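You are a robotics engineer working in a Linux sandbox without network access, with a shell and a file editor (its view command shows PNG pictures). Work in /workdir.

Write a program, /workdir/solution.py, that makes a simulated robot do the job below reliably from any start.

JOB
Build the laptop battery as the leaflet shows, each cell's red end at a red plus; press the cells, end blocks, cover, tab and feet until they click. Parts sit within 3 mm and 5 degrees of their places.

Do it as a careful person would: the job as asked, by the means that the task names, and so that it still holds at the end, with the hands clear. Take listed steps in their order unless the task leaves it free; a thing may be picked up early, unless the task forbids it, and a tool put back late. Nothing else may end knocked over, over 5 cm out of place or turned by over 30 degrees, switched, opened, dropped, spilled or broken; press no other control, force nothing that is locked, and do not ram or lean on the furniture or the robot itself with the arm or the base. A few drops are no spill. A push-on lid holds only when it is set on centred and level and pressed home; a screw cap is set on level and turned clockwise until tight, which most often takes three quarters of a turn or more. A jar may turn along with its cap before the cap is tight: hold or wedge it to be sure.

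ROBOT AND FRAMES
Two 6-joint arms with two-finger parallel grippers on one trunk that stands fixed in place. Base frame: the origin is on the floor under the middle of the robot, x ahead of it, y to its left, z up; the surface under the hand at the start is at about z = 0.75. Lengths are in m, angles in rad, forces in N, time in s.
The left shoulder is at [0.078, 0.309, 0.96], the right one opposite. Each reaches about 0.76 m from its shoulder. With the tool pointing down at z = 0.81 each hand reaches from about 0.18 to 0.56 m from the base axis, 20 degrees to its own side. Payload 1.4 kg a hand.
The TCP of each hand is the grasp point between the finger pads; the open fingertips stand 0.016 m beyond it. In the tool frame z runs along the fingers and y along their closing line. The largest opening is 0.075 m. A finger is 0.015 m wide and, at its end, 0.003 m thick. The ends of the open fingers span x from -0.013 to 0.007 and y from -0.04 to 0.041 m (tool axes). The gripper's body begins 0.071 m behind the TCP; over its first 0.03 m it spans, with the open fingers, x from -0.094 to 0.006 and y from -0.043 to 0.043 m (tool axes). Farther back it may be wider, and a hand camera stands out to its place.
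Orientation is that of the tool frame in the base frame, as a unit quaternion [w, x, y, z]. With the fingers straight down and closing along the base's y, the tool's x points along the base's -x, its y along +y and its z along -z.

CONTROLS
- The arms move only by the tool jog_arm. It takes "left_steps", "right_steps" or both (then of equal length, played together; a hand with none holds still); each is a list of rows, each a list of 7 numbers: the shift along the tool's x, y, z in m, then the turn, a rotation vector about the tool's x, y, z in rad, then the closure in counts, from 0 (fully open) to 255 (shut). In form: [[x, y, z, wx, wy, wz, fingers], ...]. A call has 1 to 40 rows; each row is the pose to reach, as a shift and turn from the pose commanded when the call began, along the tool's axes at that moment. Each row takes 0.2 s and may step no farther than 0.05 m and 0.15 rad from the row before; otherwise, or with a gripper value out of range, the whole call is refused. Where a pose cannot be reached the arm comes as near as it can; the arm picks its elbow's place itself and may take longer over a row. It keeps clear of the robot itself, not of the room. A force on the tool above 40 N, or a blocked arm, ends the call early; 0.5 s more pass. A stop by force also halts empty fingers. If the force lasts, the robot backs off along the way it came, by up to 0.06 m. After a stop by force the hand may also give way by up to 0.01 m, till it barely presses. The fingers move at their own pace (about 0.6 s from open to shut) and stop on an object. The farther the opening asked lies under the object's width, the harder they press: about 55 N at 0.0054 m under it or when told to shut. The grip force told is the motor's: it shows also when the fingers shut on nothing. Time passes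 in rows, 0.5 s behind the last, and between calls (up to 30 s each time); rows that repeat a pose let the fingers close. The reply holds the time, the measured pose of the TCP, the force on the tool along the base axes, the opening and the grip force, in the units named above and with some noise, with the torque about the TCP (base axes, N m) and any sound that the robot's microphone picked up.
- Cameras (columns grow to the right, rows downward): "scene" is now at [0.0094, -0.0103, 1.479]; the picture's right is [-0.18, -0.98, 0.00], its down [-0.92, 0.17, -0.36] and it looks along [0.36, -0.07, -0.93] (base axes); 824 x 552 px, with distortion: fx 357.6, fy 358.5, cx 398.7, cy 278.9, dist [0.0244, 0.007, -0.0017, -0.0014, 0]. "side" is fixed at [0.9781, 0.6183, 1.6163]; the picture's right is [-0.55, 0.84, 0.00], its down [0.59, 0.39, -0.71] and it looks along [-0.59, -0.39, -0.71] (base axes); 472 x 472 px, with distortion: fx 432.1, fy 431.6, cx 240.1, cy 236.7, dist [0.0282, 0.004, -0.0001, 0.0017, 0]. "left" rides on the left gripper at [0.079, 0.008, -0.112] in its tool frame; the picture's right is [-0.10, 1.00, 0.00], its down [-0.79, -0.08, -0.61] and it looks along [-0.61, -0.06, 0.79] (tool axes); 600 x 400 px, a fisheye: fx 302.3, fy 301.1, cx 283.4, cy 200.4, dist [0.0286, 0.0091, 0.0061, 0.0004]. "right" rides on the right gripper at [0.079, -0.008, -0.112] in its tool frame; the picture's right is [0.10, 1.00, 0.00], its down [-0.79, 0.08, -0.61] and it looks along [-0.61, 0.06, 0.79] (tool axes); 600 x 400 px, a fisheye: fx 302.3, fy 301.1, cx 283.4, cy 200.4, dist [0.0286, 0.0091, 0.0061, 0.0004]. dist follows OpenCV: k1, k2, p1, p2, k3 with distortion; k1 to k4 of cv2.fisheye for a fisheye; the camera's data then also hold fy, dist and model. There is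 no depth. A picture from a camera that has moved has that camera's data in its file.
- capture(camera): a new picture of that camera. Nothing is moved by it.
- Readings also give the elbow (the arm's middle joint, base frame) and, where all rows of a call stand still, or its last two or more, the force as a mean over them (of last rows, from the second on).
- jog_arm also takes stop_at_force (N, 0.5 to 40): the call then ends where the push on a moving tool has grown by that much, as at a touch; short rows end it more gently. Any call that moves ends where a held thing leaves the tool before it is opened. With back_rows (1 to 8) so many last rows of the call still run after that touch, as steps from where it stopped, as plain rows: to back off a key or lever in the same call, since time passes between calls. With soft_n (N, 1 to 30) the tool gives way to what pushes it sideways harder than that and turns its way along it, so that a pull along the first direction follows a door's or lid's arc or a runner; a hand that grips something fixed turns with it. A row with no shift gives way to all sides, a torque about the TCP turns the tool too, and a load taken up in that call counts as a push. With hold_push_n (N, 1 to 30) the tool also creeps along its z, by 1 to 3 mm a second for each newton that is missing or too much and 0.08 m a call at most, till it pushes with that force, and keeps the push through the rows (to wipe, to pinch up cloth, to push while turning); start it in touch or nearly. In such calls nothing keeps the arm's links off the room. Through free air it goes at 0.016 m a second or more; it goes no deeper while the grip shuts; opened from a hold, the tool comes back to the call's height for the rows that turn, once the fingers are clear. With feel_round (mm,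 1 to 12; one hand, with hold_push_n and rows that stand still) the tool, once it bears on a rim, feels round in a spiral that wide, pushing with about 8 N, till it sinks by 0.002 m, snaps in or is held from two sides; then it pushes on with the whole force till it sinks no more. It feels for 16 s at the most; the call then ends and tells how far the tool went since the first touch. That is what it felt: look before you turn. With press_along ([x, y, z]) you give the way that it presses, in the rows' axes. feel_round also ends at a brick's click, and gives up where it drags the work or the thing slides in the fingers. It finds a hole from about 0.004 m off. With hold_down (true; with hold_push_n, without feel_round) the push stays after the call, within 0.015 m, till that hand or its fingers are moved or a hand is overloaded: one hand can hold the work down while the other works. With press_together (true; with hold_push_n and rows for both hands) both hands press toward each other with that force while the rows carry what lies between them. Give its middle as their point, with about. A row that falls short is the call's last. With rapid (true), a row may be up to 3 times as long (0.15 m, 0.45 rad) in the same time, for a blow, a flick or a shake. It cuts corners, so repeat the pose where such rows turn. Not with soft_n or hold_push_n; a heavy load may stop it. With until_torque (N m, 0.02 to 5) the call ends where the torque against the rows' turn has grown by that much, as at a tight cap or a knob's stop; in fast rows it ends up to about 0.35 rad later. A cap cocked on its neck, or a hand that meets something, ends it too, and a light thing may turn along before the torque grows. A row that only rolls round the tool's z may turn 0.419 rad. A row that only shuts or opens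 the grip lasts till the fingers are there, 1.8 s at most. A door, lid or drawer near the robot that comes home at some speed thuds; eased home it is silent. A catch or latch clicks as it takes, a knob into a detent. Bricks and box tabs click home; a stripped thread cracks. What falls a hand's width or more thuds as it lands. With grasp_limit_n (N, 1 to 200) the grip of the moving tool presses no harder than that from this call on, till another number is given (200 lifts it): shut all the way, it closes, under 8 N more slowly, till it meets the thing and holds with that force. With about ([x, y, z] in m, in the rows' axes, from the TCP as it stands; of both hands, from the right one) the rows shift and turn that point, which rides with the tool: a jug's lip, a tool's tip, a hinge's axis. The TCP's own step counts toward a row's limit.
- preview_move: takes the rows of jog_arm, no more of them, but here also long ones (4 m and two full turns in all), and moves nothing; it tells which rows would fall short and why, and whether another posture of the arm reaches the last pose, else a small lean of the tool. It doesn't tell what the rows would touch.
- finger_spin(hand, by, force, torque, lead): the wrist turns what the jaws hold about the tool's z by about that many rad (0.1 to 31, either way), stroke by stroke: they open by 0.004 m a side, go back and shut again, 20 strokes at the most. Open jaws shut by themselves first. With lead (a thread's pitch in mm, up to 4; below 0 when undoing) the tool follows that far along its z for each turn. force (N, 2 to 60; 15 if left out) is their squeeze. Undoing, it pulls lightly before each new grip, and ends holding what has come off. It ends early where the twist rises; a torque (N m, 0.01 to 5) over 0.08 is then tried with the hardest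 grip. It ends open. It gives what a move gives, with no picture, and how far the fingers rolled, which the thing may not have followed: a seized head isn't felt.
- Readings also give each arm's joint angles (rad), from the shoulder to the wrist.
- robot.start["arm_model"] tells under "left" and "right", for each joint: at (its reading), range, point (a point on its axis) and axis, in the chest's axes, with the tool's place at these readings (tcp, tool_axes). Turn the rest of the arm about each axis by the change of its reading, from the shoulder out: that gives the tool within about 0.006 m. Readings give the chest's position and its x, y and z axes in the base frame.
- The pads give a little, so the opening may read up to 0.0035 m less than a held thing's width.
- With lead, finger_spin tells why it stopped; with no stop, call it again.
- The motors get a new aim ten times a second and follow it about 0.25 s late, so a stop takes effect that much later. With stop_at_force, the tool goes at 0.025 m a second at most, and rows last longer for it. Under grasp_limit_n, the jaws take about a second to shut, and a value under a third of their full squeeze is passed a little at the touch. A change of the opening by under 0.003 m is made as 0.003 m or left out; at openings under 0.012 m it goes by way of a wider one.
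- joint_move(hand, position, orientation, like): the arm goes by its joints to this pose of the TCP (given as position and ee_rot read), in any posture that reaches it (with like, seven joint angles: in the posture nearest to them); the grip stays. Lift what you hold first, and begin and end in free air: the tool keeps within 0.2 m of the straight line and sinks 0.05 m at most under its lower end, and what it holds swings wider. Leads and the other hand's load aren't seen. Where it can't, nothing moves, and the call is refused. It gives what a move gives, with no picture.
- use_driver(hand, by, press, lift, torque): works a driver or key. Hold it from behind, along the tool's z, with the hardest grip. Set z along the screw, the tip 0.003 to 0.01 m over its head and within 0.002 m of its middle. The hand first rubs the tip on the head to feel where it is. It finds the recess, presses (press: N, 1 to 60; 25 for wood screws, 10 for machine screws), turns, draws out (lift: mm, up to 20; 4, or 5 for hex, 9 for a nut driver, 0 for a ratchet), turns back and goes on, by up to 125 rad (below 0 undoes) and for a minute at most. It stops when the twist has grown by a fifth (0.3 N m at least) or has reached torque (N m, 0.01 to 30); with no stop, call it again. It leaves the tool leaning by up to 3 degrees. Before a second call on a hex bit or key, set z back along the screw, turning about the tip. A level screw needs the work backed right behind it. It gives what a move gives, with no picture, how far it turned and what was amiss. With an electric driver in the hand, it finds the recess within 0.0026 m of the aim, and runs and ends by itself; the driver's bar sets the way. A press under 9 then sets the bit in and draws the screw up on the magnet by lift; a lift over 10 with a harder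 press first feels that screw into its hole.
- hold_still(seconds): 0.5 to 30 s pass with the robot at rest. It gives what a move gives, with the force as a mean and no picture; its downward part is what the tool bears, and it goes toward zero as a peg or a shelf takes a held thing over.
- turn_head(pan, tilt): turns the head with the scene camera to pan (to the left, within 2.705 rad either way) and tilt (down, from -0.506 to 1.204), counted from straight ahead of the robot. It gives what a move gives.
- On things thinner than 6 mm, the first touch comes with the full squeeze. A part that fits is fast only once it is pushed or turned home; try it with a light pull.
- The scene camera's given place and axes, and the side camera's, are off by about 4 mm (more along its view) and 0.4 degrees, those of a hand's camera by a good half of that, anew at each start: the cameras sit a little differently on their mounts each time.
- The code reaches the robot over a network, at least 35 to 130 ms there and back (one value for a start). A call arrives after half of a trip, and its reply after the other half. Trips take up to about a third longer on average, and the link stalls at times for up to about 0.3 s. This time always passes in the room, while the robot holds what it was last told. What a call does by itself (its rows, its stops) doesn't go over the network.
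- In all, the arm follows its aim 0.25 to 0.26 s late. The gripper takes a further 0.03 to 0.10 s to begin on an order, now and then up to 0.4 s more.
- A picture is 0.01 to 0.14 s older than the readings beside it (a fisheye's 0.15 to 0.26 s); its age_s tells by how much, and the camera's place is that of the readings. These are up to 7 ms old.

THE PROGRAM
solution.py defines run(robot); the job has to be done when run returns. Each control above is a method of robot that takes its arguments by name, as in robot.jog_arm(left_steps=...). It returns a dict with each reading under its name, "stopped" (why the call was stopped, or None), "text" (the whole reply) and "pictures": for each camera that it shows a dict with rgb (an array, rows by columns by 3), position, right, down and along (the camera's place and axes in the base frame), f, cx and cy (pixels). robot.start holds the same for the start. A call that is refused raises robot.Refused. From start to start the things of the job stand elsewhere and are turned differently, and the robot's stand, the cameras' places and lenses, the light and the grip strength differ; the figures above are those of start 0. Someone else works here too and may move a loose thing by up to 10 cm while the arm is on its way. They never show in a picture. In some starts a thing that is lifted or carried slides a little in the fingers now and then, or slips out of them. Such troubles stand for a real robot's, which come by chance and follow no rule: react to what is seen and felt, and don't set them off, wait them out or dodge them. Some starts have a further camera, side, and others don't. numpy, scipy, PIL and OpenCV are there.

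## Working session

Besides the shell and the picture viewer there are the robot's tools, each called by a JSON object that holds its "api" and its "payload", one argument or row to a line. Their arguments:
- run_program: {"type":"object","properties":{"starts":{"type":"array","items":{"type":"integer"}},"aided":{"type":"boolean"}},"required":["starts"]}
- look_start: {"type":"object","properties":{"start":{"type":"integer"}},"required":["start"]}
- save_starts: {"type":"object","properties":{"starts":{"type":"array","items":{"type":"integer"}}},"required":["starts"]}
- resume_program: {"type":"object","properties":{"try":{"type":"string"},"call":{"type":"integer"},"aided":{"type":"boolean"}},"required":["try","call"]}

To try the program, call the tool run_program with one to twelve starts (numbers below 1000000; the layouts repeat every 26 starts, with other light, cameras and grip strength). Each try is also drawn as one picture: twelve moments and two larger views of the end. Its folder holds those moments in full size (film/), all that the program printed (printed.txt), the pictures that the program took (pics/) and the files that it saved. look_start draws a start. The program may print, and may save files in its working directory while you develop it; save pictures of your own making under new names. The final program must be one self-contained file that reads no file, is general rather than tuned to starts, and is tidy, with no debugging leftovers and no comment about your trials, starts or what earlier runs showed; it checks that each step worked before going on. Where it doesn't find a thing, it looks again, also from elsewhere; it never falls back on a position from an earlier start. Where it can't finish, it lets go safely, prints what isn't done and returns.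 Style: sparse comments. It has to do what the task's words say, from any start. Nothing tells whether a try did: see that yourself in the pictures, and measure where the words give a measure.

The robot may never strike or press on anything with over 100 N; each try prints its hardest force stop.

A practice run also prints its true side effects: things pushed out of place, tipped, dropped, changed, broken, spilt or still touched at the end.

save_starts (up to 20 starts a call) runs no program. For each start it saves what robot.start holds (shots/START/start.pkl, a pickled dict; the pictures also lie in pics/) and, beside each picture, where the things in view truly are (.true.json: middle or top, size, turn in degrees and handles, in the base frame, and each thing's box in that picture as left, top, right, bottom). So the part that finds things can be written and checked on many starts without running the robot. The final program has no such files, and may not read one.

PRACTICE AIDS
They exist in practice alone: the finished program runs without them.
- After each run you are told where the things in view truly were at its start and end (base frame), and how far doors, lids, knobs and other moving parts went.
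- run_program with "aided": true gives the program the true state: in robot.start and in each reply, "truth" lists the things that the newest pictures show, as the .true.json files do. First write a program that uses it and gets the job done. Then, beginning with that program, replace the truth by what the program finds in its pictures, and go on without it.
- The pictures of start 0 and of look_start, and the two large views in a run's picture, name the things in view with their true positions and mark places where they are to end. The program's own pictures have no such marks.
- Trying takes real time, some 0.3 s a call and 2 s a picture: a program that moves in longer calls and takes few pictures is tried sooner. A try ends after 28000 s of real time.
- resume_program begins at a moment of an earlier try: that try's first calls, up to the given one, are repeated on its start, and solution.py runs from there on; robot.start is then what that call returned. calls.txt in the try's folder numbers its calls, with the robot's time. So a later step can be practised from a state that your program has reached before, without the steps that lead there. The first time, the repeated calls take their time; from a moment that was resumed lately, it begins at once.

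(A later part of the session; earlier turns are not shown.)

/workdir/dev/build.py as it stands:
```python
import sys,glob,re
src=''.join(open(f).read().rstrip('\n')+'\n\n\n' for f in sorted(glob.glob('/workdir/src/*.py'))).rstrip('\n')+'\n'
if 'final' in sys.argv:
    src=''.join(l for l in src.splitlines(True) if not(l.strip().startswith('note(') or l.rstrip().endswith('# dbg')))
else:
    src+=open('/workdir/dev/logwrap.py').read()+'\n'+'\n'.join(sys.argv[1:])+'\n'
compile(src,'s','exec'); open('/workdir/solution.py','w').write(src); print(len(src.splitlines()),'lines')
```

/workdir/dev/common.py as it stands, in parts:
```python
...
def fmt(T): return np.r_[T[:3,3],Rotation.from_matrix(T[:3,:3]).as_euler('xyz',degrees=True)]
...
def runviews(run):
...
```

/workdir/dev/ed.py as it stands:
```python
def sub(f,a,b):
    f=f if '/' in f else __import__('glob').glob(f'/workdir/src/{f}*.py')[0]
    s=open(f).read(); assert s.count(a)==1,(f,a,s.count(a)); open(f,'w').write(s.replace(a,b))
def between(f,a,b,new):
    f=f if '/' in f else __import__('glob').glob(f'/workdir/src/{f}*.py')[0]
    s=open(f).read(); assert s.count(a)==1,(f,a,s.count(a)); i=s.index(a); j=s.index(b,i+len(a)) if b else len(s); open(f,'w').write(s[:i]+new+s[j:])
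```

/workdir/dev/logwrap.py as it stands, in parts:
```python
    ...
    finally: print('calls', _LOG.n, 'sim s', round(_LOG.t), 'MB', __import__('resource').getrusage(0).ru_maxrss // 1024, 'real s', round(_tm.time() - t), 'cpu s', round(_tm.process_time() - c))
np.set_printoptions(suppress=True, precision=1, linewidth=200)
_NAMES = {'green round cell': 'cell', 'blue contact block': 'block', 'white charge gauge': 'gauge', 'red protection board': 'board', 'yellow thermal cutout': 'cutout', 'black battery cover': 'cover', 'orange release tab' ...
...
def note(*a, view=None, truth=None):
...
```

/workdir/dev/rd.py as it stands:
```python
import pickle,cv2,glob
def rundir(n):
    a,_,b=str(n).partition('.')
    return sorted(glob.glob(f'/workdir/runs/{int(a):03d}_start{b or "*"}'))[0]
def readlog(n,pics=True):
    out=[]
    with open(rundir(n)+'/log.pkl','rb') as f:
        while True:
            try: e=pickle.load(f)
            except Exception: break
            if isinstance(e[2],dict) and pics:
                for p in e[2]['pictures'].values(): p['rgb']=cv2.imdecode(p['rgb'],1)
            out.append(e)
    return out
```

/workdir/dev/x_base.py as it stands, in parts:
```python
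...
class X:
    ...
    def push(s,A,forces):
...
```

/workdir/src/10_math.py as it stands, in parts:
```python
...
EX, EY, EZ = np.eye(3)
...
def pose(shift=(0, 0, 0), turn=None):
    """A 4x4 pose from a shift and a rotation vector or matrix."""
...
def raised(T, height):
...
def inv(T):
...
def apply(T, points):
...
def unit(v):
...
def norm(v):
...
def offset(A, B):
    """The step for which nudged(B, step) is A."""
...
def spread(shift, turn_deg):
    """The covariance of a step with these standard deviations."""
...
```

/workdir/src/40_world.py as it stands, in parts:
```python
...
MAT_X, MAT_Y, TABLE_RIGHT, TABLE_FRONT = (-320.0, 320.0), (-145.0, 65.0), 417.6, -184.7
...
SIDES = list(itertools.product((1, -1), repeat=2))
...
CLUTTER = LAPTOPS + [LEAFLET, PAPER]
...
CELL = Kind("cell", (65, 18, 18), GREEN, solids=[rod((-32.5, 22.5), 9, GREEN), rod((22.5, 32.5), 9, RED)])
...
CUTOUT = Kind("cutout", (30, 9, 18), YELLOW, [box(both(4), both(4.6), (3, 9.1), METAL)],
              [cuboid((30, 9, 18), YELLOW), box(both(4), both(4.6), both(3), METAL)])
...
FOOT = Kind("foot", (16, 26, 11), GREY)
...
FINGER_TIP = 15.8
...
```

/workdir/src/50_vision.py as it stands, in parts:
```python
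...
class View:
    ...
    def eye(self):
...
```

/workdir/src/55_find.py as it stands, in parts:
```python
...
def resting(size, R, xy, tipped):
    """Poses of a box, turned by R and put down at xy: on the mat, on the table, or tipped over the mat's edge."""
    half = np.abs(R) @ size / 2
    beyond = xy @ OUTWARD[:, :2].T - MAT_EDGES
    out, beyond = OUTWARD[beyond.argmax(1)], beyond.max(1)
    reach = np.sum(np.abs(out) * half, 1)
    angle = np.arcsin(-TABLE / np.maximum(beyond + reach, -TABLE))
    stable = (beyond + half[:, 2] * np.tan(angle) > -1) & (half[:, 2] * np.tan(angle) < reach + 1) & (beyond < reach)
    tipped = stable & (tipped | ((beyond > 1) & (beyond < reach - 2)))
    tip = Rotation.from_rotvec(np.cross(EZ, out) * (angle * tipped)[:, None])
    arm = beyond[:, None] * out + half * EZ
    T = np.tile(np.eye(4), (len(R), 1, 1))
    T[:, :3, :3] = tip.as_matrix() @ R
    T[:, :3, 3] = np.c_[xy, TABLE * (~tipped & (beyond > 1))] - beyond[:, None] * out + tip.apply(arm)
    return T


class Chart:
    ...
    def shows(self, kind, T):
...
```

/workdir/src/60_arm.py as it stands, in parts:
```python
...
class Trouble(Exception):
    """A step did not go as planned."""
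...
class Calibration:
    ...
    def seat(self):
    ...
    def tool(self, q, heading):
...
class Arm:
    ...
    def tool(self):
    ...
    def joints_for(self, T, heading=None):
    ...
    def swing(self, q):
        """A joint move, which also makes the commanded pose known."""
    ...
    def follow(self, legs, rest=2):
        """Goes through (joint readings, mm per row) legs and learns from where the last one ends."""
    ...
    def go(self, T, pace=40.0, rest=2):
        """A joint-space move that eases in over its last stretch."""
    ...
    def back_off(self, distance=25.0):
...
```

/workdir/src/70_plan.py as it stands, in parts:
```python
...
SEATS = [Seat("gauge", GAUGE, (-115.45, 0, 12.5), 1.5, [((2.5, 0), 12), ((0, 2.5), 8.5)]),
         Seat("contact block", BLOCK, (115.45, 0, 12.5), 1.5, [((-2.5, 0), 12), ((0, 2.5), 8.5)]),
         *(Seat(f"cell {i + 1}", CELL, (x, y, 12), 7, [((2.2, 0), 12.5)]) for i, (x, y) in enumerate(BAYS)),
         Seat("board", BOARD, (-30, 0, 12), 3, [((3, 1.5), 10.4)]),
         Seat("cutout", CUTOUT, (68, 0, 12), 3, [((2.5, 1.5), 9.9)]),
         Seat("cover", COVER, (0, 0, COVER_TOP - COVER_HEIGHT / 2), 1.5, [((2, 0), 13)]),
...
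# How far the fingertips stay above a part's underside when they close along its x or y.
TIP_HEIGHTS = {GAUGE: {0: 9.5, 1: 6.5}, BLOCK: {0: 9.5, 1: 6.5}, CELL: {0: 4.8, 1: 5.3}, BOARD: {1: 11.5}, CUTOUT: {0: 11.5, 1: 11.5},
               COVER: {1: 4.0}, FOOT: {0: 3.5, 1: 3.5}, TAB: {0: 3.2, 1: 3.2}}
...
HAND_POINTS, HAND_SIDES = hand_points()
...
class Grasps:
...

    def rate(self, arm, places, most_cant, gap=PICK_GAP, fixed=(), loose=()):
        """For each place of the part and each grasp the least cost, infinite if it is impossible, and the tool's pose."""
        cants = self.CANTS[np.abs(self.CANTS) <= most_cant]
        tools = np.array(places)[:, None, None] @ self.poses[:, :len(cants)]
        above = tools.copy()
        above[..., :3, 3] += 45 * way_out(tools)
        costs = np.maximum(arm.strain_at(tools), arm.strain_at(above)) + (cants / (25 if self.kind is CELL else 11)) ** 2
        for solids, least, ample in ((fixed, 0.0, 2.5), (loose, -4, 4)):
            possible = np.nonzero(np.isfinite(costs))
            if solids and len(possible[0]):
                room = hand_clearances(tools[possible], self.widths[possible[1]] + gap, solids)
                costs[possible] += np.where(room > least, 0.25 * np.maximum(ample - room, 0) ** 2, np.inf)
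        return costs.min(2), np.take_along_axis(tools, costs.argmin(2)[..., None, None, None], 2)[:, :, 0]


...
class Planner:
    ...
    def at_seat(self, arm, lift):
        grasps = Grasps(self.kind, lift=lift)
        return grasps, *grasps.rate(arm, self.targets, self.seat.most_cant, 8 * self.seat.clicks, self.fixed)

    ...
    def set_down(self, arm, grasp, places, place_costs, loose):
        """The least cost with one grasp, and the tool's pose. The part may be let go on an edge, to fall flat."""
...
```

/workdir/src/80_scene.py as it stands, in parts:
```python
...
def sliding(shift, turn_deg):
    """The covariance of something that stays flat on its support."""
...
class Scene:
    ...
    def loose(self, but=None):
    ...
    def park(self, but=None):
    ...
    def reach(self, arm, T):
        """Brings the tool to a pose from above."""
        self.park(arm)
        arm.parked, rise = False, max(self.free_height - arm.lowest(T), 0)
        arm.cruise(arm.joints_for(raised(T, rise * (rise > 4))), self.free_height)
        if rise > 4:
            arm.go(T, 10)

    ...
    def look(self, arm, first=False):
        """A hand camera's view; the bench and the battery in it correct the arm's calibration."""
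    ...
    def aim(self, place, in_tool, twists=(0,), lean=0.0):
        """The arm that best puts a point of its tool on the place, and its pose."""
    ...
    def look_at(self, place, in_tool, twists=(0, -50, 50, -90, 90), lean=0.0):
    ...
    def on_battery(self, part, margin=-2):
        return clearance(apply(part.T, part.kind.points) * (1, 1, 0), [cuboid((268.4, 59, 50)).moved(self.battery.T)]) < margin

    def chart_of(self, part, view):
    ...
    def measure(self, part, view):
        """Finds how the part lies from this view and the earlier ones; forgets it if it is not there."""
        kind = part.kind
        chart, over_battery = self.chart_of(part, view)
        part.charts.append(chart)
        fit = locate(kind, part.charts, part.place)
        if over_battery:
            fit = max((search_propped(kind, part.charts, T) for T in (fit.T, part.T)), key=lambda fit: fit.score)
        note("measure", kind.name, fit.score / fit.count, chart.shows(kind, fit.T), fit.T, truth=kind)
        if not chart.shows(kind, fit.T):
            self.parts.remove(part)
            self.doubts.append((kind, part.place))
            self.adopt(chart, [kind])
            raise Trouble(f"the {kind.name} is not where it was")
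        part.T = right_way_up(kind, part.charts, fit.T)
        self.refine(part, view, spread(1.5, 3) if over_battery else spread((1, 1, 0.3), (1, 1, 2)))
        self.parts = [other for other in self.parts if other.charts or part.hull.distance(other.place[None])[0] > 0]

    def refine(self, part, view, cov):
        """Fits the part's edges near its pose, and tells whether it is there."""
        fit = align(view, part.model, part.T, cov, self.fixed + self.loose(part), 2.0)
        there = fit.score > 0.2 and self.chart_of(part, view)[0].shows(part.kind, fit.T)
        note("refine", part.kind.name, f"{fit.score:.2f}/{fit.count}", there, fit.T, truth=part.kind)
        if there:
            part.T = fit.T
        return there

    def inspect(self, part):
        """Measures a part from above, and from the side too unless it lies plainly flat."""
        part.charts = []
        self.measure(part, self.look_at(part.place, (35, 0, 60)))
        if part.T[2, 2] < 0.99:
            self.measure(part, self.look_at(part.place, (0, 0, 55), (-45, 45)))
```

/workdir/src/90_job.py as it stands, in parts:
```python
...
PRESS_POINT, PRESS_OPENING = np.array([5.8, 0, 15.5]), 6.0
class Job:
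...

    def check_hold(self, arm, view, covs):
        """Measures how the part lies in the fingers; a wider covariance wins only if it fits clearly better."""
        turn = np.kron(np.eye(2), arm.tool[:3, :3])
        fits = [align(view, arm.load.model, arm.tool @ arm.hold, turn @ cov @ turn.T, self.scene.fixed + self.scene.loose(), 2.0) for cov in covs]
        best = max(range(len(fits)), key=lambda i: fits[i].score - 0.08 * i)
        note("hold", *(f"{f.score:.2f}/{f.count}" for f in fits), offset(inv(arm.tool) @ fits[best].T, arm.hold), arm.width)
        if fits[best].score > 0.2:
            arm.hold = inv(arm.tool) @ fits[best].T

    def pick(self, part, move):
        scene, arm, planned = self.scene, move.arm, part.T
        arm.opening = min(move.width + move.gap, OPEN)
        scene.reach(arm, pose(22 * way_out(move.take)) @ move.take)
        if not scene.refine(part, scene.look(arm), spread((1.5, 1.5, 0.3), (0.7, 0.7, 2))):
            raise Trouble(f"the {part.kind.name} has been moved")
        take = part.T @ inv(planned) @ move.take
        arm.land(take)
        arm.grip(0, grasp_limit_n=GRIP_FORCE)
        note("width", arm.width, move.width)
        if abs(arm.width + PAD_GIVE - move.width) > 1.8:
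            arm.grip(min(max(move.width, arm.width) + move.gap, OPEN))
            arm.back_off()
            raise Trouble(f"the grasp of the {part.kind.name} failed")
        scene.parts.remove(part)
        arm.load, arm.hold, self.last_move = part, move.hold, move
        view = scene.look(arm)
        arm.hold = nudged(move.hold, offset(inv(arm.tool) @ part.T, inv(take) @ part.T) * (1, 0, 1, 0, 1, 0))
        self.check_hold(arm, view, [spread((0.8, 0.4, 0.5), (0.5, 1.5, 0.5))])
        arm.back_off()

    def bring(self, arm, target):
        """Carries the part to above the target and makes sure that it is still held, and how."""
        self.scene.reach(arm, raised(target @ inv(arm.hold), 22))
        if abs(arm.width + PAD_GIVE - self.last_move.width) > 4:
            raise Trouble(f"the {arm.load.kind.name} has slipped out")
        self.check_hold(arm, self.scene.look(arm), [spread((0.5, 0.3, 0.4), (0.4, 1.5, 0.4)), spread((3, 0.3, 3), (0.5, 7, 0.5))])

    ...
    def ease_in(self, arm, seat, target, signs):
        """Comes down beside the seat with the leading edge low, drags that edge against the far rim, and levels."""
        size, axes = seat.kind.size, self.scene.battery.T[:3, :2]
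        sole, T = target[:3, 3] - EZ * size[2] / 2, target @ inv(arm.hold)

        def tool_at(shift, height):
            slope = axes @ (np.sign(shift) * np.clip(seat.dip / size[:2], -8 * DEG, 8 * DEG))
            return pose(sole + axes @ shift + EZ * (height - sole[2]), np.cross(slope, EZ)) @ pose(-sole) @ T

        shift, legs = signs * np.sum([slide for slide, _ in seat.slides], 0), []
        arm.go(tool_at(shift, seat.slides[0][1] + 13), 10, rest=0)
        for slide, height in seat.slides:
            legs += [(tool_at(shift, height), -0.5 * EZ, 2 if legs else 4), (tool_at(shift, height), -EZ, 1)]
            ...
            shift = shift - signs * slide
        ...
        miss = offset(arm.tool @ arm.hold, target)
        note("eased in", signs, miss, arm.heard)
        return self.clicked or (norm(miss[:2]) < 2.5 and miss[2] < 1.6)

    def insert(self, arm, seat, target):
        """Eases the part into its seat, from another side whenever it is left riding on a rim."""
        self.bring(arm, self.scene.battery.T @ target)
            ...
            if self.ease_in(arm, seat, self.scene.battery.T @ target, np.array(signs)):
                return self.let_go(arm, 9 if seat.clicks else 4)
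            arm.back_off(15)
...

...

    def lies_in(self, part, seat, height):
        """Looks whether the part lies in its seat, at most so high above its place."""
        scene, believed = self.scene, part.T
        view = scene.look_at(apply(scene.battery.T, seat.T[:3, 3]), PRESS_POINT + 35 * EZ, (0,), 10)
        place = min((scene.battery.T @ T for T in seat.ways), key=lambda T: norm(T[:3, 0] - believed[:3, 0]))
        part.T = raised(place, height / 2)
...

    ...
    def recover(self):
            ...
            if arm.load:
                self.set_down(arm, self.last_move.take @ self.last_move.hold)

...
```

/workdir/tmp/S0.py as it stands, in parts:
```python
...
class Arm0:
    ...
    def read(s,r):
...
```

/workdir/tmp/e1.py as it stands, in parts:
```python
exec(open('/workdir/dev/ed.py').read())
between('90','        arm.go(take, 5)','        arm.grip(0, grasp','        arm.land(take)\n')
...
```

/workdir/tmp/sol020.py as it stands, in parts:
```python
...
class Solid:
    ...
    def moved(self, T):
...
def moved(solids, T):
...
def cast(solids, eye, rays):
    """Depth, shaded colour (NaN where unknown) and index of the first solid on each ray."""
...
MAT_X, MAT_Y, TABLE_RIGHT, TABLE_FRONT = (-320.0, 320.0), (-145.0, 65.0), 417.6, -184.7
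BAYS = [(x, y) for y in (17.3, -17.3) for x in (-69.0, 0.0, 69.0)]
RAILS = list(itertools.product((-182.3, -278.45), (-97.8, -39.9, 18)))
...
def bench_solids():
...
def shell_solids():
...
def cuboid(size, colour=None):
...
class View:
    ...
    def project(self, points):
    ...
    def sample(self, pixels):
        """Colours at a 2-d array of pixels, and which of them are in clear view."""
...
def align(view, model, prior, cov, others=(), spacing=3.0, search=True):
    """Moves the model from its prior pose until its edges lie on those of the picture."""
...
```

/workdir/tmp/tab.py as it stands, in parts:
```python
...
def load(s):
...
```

View /workdir/tmp/o1.png

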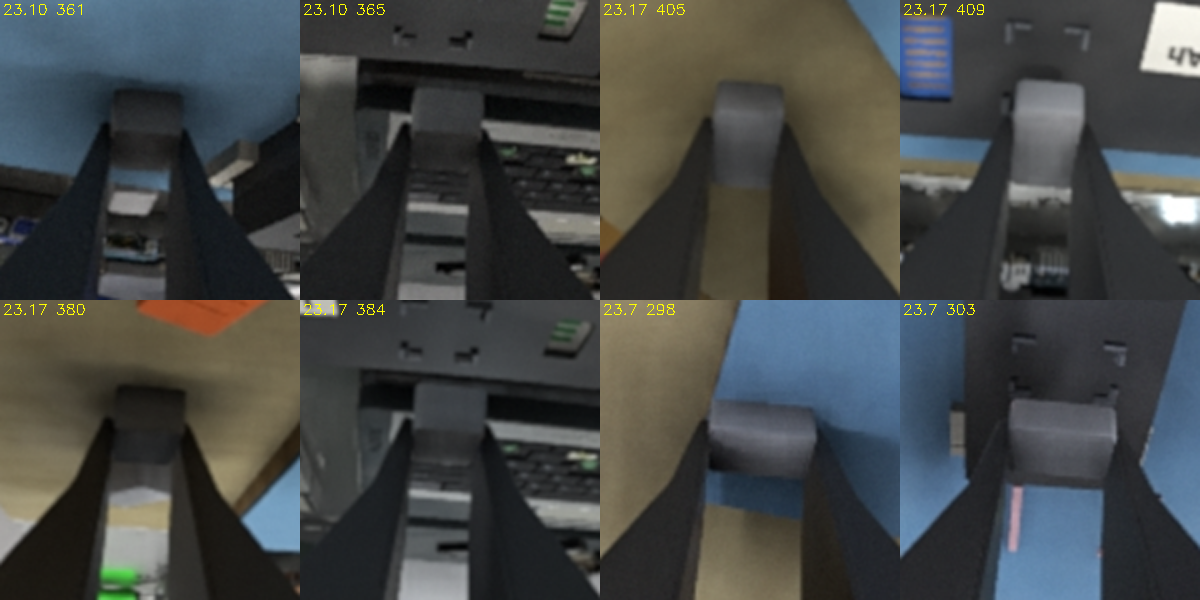

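```bash
cd /workdir && cat > tmp/s1.py <<'EOF'
exec(open('/workdir/dev/common.py').read())
import re
table,*fit_=bench_solids()
for run in sys.argv[1:]:
    V=runviews(run); model=shell_solids(); cur=None; o=''
    lines=open(rundir(run)+'/dbg.txt').read().splitlines()
    for l in lines:
        n=int(l.split()[0])
        if '=====' in l:
            if cur: model=model+moved(cur.kind.solids,cur.T)
            cur=[s for s in SEATS if s.name==l.split('===== ')[1].strip()][0]
        if 'in seat' in l:
            v=V[n]; rest=[table]+CLUTTER
            f=align(v,fit_,np.eye(4),spread(1,0.3),model+rest,4.0); v.T=inv(f.T)@v.T
            a=align(v,model,np.eye(4),spread((1.2,1.2,.5),(.2,.2,.5)),fit_+rest,4.0)
            b=align(v,model,raised(np.eye(4),2),spread((3,4,2),(5,1.2,2)),fit_+rest,4.0)
            c=apply(b.T,[(x*134,y*29.5,0) for x,y in SIDES])
            print(run,n,f'{f.score:.2f} {a.score:.2f} {b.score:.2f}',fmt(b.T).round(1),c[:,2].round(1))
EOF
OMP_NUM_THREADS=1 python3 tmp/s1.py 23.1 23.17 23.7
```

```text
23.1 38 0.48 0.74 0.74 [-0.8 -0.8  0.3 -0.1 -0.1 -0.1] [0.5 0.6 0.1 0.2]
23.1 64 0.59 0.67 0.67 [ 1.  -0.6  0.2  0.2  0.1  0. ] [ 0.2 -0.   0.5  0.3]
23.1 88 0.56 0.68 0.68 [-0.5 -0.8  0.3 -0.1 -0.  -0.1] [0.3 0.3 0.2 0.3]
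23.1 111 0.75 0.69 0.69 [-0.8 -0.7  0.3 -0.2 -0.  -0. ] [0.2 0.5 0.  0.3]
23.1 147 0.43 0.12 0.69 [ 1.5 -9.8  4.1 -1.7 -0.9 -4.1] [5.3 7.1 1.  2.8]
23.1 279 0.62 0.18 0.65 [-0.7 -8.1  3.5 -7.1 -0.  -2.8] [-0.1  7.2 -0.2  7.1]
23.1 281 0.63 0.18 0.65 [-0.7 -8.2  3.6 -7.2 -0.  -2.8] [-0.1  7.3 -0.2  7.2]
23.17 74 0.48 0.74 0.74 [-0.8 -0.6  0.1  0.   0.  -0. ] [0.1 0.1 0.2 0.2]
23.17 99 0.48 0.67 0.67 [ 0.8 -0.7  0.2  0.2 -0.   0. ] [0.3 0.1 0.3 0.1]
23.17 124 0.49 0.69 0.68 [-0.8 -0.7  0.2 -0.  -0.  -0. ] [0.2 0.2 0.2 0.2]
23.17 147 0.74 0.70 0.70 [-0.7 -0.8  0.2 -0.  -0.1 -0.1] [ 0.4  0.5 -0.1 -0. ]
23.17 175 0.61 0.69 0.69 [-1.  -0.9  0.6 -0.4  0.2  0. ] [-0.   0.4  0.8  1.2]
23.17 201 0.77 0.63 0.63 [-0.6 -0.4 -0.2  0.3 -0.2 -0.2] [ 0.6  0.2 -0.6 -0.9]
23.17 224 0.79 0.62 0.62 [-0.8 -0.7  0.1  0.  -0.1 -0.1] [ 0.4  0.4 -0.2 -0.3]
23.17 252 0.70 0.57 0.57 [-1.1 -0.6  0.3 -0.2  0.1 -0.1] [-0.   0.2  0.4  0.6]
23.17 280 0.71 0.49 0.49 [-1.4 -0.4 -0.1  0.2 -0.3 -0.1] [ 0.6  0.4 -0.6 -0.8]
23.17 300 0.73 0.41 0.53 [ 0.1 -2.6  3.  -2.9 -0.7 -0.9] [ 3.2  6.2 -0.2  2.8]
23.17 368 0.62 0.15 0.16 [-1.3  0.5  0.1  0.2 -0.1 -0. ] [ 0.4  0.2  0.  -0.2]
23.17 392 0.65 0.67 0.66 [-1.1 -0.1  0.9 -0.5  0.2 -0.1] [0.2 0.8 0.9 1.5]
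23.7 37 0.37 0.77 0.77 [-0.5 -0.4  0.  -0.1 -0.1 -0. ] [ 0.1  0.3 -0.2 -0.1]
23.7 63 0.50 0.69 0.69 [ 0.8 -0.7  0.1  0.1 -0.1  0. ] [ 0.3  0.2 -0.  -0.1]
23.7 87 0.50 0.66 0.65 [-0.6 -0.7  0.1 -0.  -0.2 -0.2] [ 0.5  0.5 -0.2 -0.2]
23.7 110 0.71 0.63 0.64 [-0.7 -0.8  0.2 -0.  -0.1 -0. ] [ 0.5  0.5 -0.1 -0.1]
23.7 135 0.65 0.67 0.67 [-0.3 -0.6 -0.   0.1 -0.   0. ] [ 0.1  0.  -0.1 -0.2]
23.7 160 0.77 0.56 0.56 [-0.7 -0.7  0.1 -0.2 -0.2 -0.1] [ 0.4  0.6 -0.5 -0.2]
23.7 186 0.87 0.56 0.56 [-0.9 -0.7 -0.   0.  -0.2 -0.2] [ 0.4  0.4 -0.5 -0.5]
23.7 214 0.67 0.52 0.52 [-1.1 -0.4  0.3  0.5 -0.1 -0.1] [ 0.8  0.3  0.2 -0.3]
23.7 245 0.79 0.45 0.44 [-1.6 -0.5 -0.   0.3 -0.3 -0. ] [ 0.8  0.5 -0.6 -0.9]
23.7 267 0.75 0.54 0.54 [-0.4 -0.7 -0.   0.2 -0.2  0. ] [ 0.4  0.2 -0.3 -0.5]
23.7 286 0.72 0.16 0.14 [ 4.6 -1.1  2.5  1.4  0.4  0. ] [2.4 0.9 4.1 2.7]
23.7 310 0.77 0.69 0.70 [ 0.  -0.5  0.5 -0.2 -0.3 -0.1] [ 1.1  1.3 -0.3 -0.1]
```

```bash
cd /workdir && cat > tmp/e2.py <<'EOF'
exec(open('/workdir/dev/ed.py').read())
# resync on unparking
sub('80','''        self.park(arm)
        arm.parked, rise''','''        self.park(arm)
        if arm.parked:
            arm.swing(arm.parking)
        arm.parked, rise''')
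# resting: beside a corner
sub('55','''    tipped = stable & (tipped | ((beyond > 1) & (beyond < reach - 2)))''',
'''    corners = (np.array([*itertools.product(MAT_X, MAT_Y)]) - xy[:, None]) @ R[:, :2]
    apart = np.any(np.maximum(corners.min(1), -corners.max(1)) > size / 2 - 2, 1)
    tipped = stable & ~apart & (tipped | ((beyond > 1) & (beyond < reach - 2)))''')
between('80','    def refine(self','',"""    def refine(self, part, view, cov):
        \"\"\"Fits the part's edges near its pose, and tells whether it is there.\"\"\"
        fit = align(view, part.model, part.T, cov, self.fixed + self.loose(part), 2.0)
        there = fit.score > 0.2 and self.chart_of(part, view)[0].shows(part.kind, fit.T)
        note("refine", part.kind.name, f"{fit.score:.2f}/{fit.count}", there, fit.T, truth=part.kind)
        if there and plausible(offset(fit.T, part.T), cov):
            part.T = fit.T
        return there

    def in_sight(self, part, view):
        \"\"\"Whether nothing hides most of the part from the camera.\"\"\"
        points = apply(part.T, part.kind.points)
        points = points[np.sum(part.kind.normals @ part.T[:3, :3].T * unit(view.eye - points), 1) > 0.2]
        depth = cast(self.fixed + self.loose(part), view.eye, unit(points - view.eye))[0]
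        return np.mean((depth > norm(points - view.eye) - 2) & view.sample(view.project(points[None]))[1]) > 0.6

    def inspect(self, part):
        \"\"\"Measures a part from above, and from the side too unless it lies plainly flat.\"\"\"
        for _ in range(2):
            part.charts, place = [], part.place
            self.measure(part, self.look_at(place, (35, 0, 60)))
            if norm(part.place - place) < 15:
                break
        if part.T[2, 2] < 0.99:
            self.measure(part, self.look_at(part.place, (0, 0, 55), (-45, 45)))

    def shell_astray(self, view):
        \"\"\"The shell's pose if it rides on one of its brackets, else None.\"\"\"
        rest = [self.table] + CLUTTER + self.loose()
        seen = align(view, self.bench.model, np.eye(4), spread(1, 0.3), self.battery.solids + rest, 4.0).T
        fit = align(view, self.battery.model, seen @ raised(self.battery.T, 2), spread((3, 4, 2), (5, 1.2, 2)),
                    moved(self.bench.model, seen) + rest, 4.0)
        T = inv(seen) @ fit.T
        note("shell", f"{fit.score:.2f}/{fit.count}", T)
        return T if fit.score > 0.35 and fit.count > 250 and T[2, 3] + np.abs(T[2, :2]) @ SHELL_HALF > 4 else None
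""")
sub('80','''        self.refine(part, view, spread(1.5, 3) if over_battery else spread((1, 1, 0.3), (1, 1, 2)))''',
'''        lengthwise = np.r_[part.T[:3, 0] * kind.size[0] / 50, 0, 0, 0]
        self.refine(part, view, (spread(1.5, 3) if over_battery else spread((1, 1, 0.3), (1, 1, 2))) + np.outer(lengthwise, lengthwise))''')
sub('80','cuboid((268.4, 59, 50))','cuboid((*2 * SHELL_HALF, 50))')
sub('40','BAYS = [','SHELL_HALF = np.array([134.2, 29.5])\nBAYS = [')
open('/workdir/src/10_math.py','a').write('')
s=open('/workdir/src/10_math.py').read().rstrip('\n')+'''


def plausible(step, cov):
    return step @ np.linalg.solve(cov, step) < 25
'''
open('/workdir/src/10_math.py','w').write(s)
between('90','    def check_hold','    def pick','''    def check_hold(self, arm, view, covs):
        """Measures how the part lies in the fingers; a wider covariance wins only if it fits clearly better."""
        turn, believed, least = np.kron(np.eye(2), arm.tool[:3, :3]), arm.tool @ arm.hold, 0.2
        for cov in (turn @ cov @ turn.T for cov in covs):
            fit = align(view, arm.load.model, believed, cov, self.scene.fixed + self.scene.loose(), 2.0)
            note("hold", f"{fit.score:.2f}/{fit.count}", turn.T @ offset(fit.T, believed), arm.width)
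            if fit.score > least and plausible(offset(fit.T, believed), cov):
                arm.hold, least = inv(arm.tool) @ fit.T, fit.score + 0.08

''')
sub('90','''        self.check_hold(arm, self.scene.look(arm), [spread((0.5, 0.3, 0.4), (0.4, 1.5, 0.4)), spread((3, 0.3, 3), (0.5, 7, 0.5))])''',
'''        view = self.scene.look(arm)
        if arm.load.kind is not FOOT:  # grey on grey shows too little
            self.check_hold(arm, view, [spread((0.5, 0.3, 0.4), (0.4, 1.5, 0.4)), spread((3, 0.3, 3), (0.5, 4, 0.5))])''')
sub('90','''        note("eased in", signs, miss, arm.heard)
        return self.clicked or (norm(miss[:2]) < 2.5 and miss[2] < 1.6)''','''        note("eased in", signs, miss, arm.heard)
        if seat.proud > 2 and miss[2] < -1:  # fingers that open too deep wedge in the shell
            arm.go(raised(arm.tool, -miss[2]), 2)
            note("rose", offset(arm.tool @ arm.hold, target))
        return self.clicked or bool(np.all(np.abs(miss[:2]) < np.add(seat.slack, 0.5)) and miss[2] < 1.7)''')
sub('90','9 if seat.clicks else 4)','9 if seat.clicks else 3.2)')
sub('70','for solids, least, ample in ((fixed, 0.0, 2.5), (loose, -4, 4)):','for solids, least, ample in ((fixed, 0.0, ample), (loose, -4, 4)):')
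sub('70','fixed=(), loose=()):','fixed=(), loose=(), ample=2.5):')
sub('70','8 * self.seat.clicks, self.fixed)','8 * self.seat.clicks, self.fixed, ample=3.8 if self.kind is CELL else 2.5)')
sub('70','BOARD: {1: 11.5}, CUTOUT: {0: 11.5, 1: 11.5}','BOARD: {1: 12}, CUTOUT: {0: 11.5, 1: 12}')
sub('90','''    def lies_in(self, part, seat, height):''','''    def push(self, place, shift):
        """Pushes at a place on the side of something with the shut fingertips."""
        arm, T = self.scene.aim(place, FINGER_TIP * EZ)
        points, way = apply(T, HAND_POINTS) - place, unit(shift)
        T = pose(-way * np.max(points[points[:, 2] < 10] @ way) - EZ * points[:, 2].min()) @ T
        arm.opening = 0
        self.scene.reach(arm, pose(-5 * way) @ T)
        arm.follow([(arm.joints_for(pose(shift) @ T), 2.5)], rest=1)
        arm.follow([(arm.joints_for(pose(-5 * way) @ arm.tool), 5)], rest=0)
        arm.back_off()

    def look_at_seat(self, seat):
        """A view of the seat. A shell that has been lifted onto a bracket is first pushed back in."""
        scene = self.scene
        for overshoot in (3, 4, 5, 7, 9, 11):
            view = scene.look_at(apply(scene.battery.T, seat.T[:3, 3]), PRESS_POINT + 35 * EZ, (0,), 10)
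            astray = scene.shell_astray(view)
            if astray is None:
                return view
            shifts = np.sum((apply(astray, SHELL_HANDLES) - apply(scene.battery.T, SHELL_HANDLES)) * (SHELL_NORMALS @ astray[:3, :3].T), 1)
            i = shifts.argmax()
            note("push shell", i, shifts[i])
            self.push(apply(astray, SHELL_HANDLES[i]), -(shifts[i] + overshoot) * scene.battery.T[:3, :3] @ SHELL_NORMALS[i])
            scene.battery.cov = sliding(1, 0.4)
        raise Trouble("the shell is out of its brackets")

    def lies_in(self, part, seat, height):''')
sub('90','''        view = scene.look_at(apply(scene.battery.T, seat.T[:3, 3]), PRESS_POINT + 35 * EZ, (0,), 10)
        place''','''        view = self.look_at_seat(seat)
        place''')
sub('90','''6.0

''','''6.0
SHELL_HANDLES = np.array([(100 * s, 29.5 * t, 4) for s, t in SIDES] + [(134.2, 0, 4), (-134.2, 0, 4)])
SHELL_NORMALS = np.array([t * EY for _, t in SIDES] + [EX, -EX])

''')
sub('90','self.set_down(arm, self.last_move.take @ self.last_move.hold)','self.set_down(arm, self.last_move.take @ arm.hold)')
sub('/workdir/dev/logwrap.py',"np.set_printoptions(","import warnings as _w; _w.filterwarnings('ignore', 'Gimbal')\nnp.set_printoptions(")
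EOF
python3 tmp/e2.py && python3 dev/build.py
```

```text
1853 lines
```

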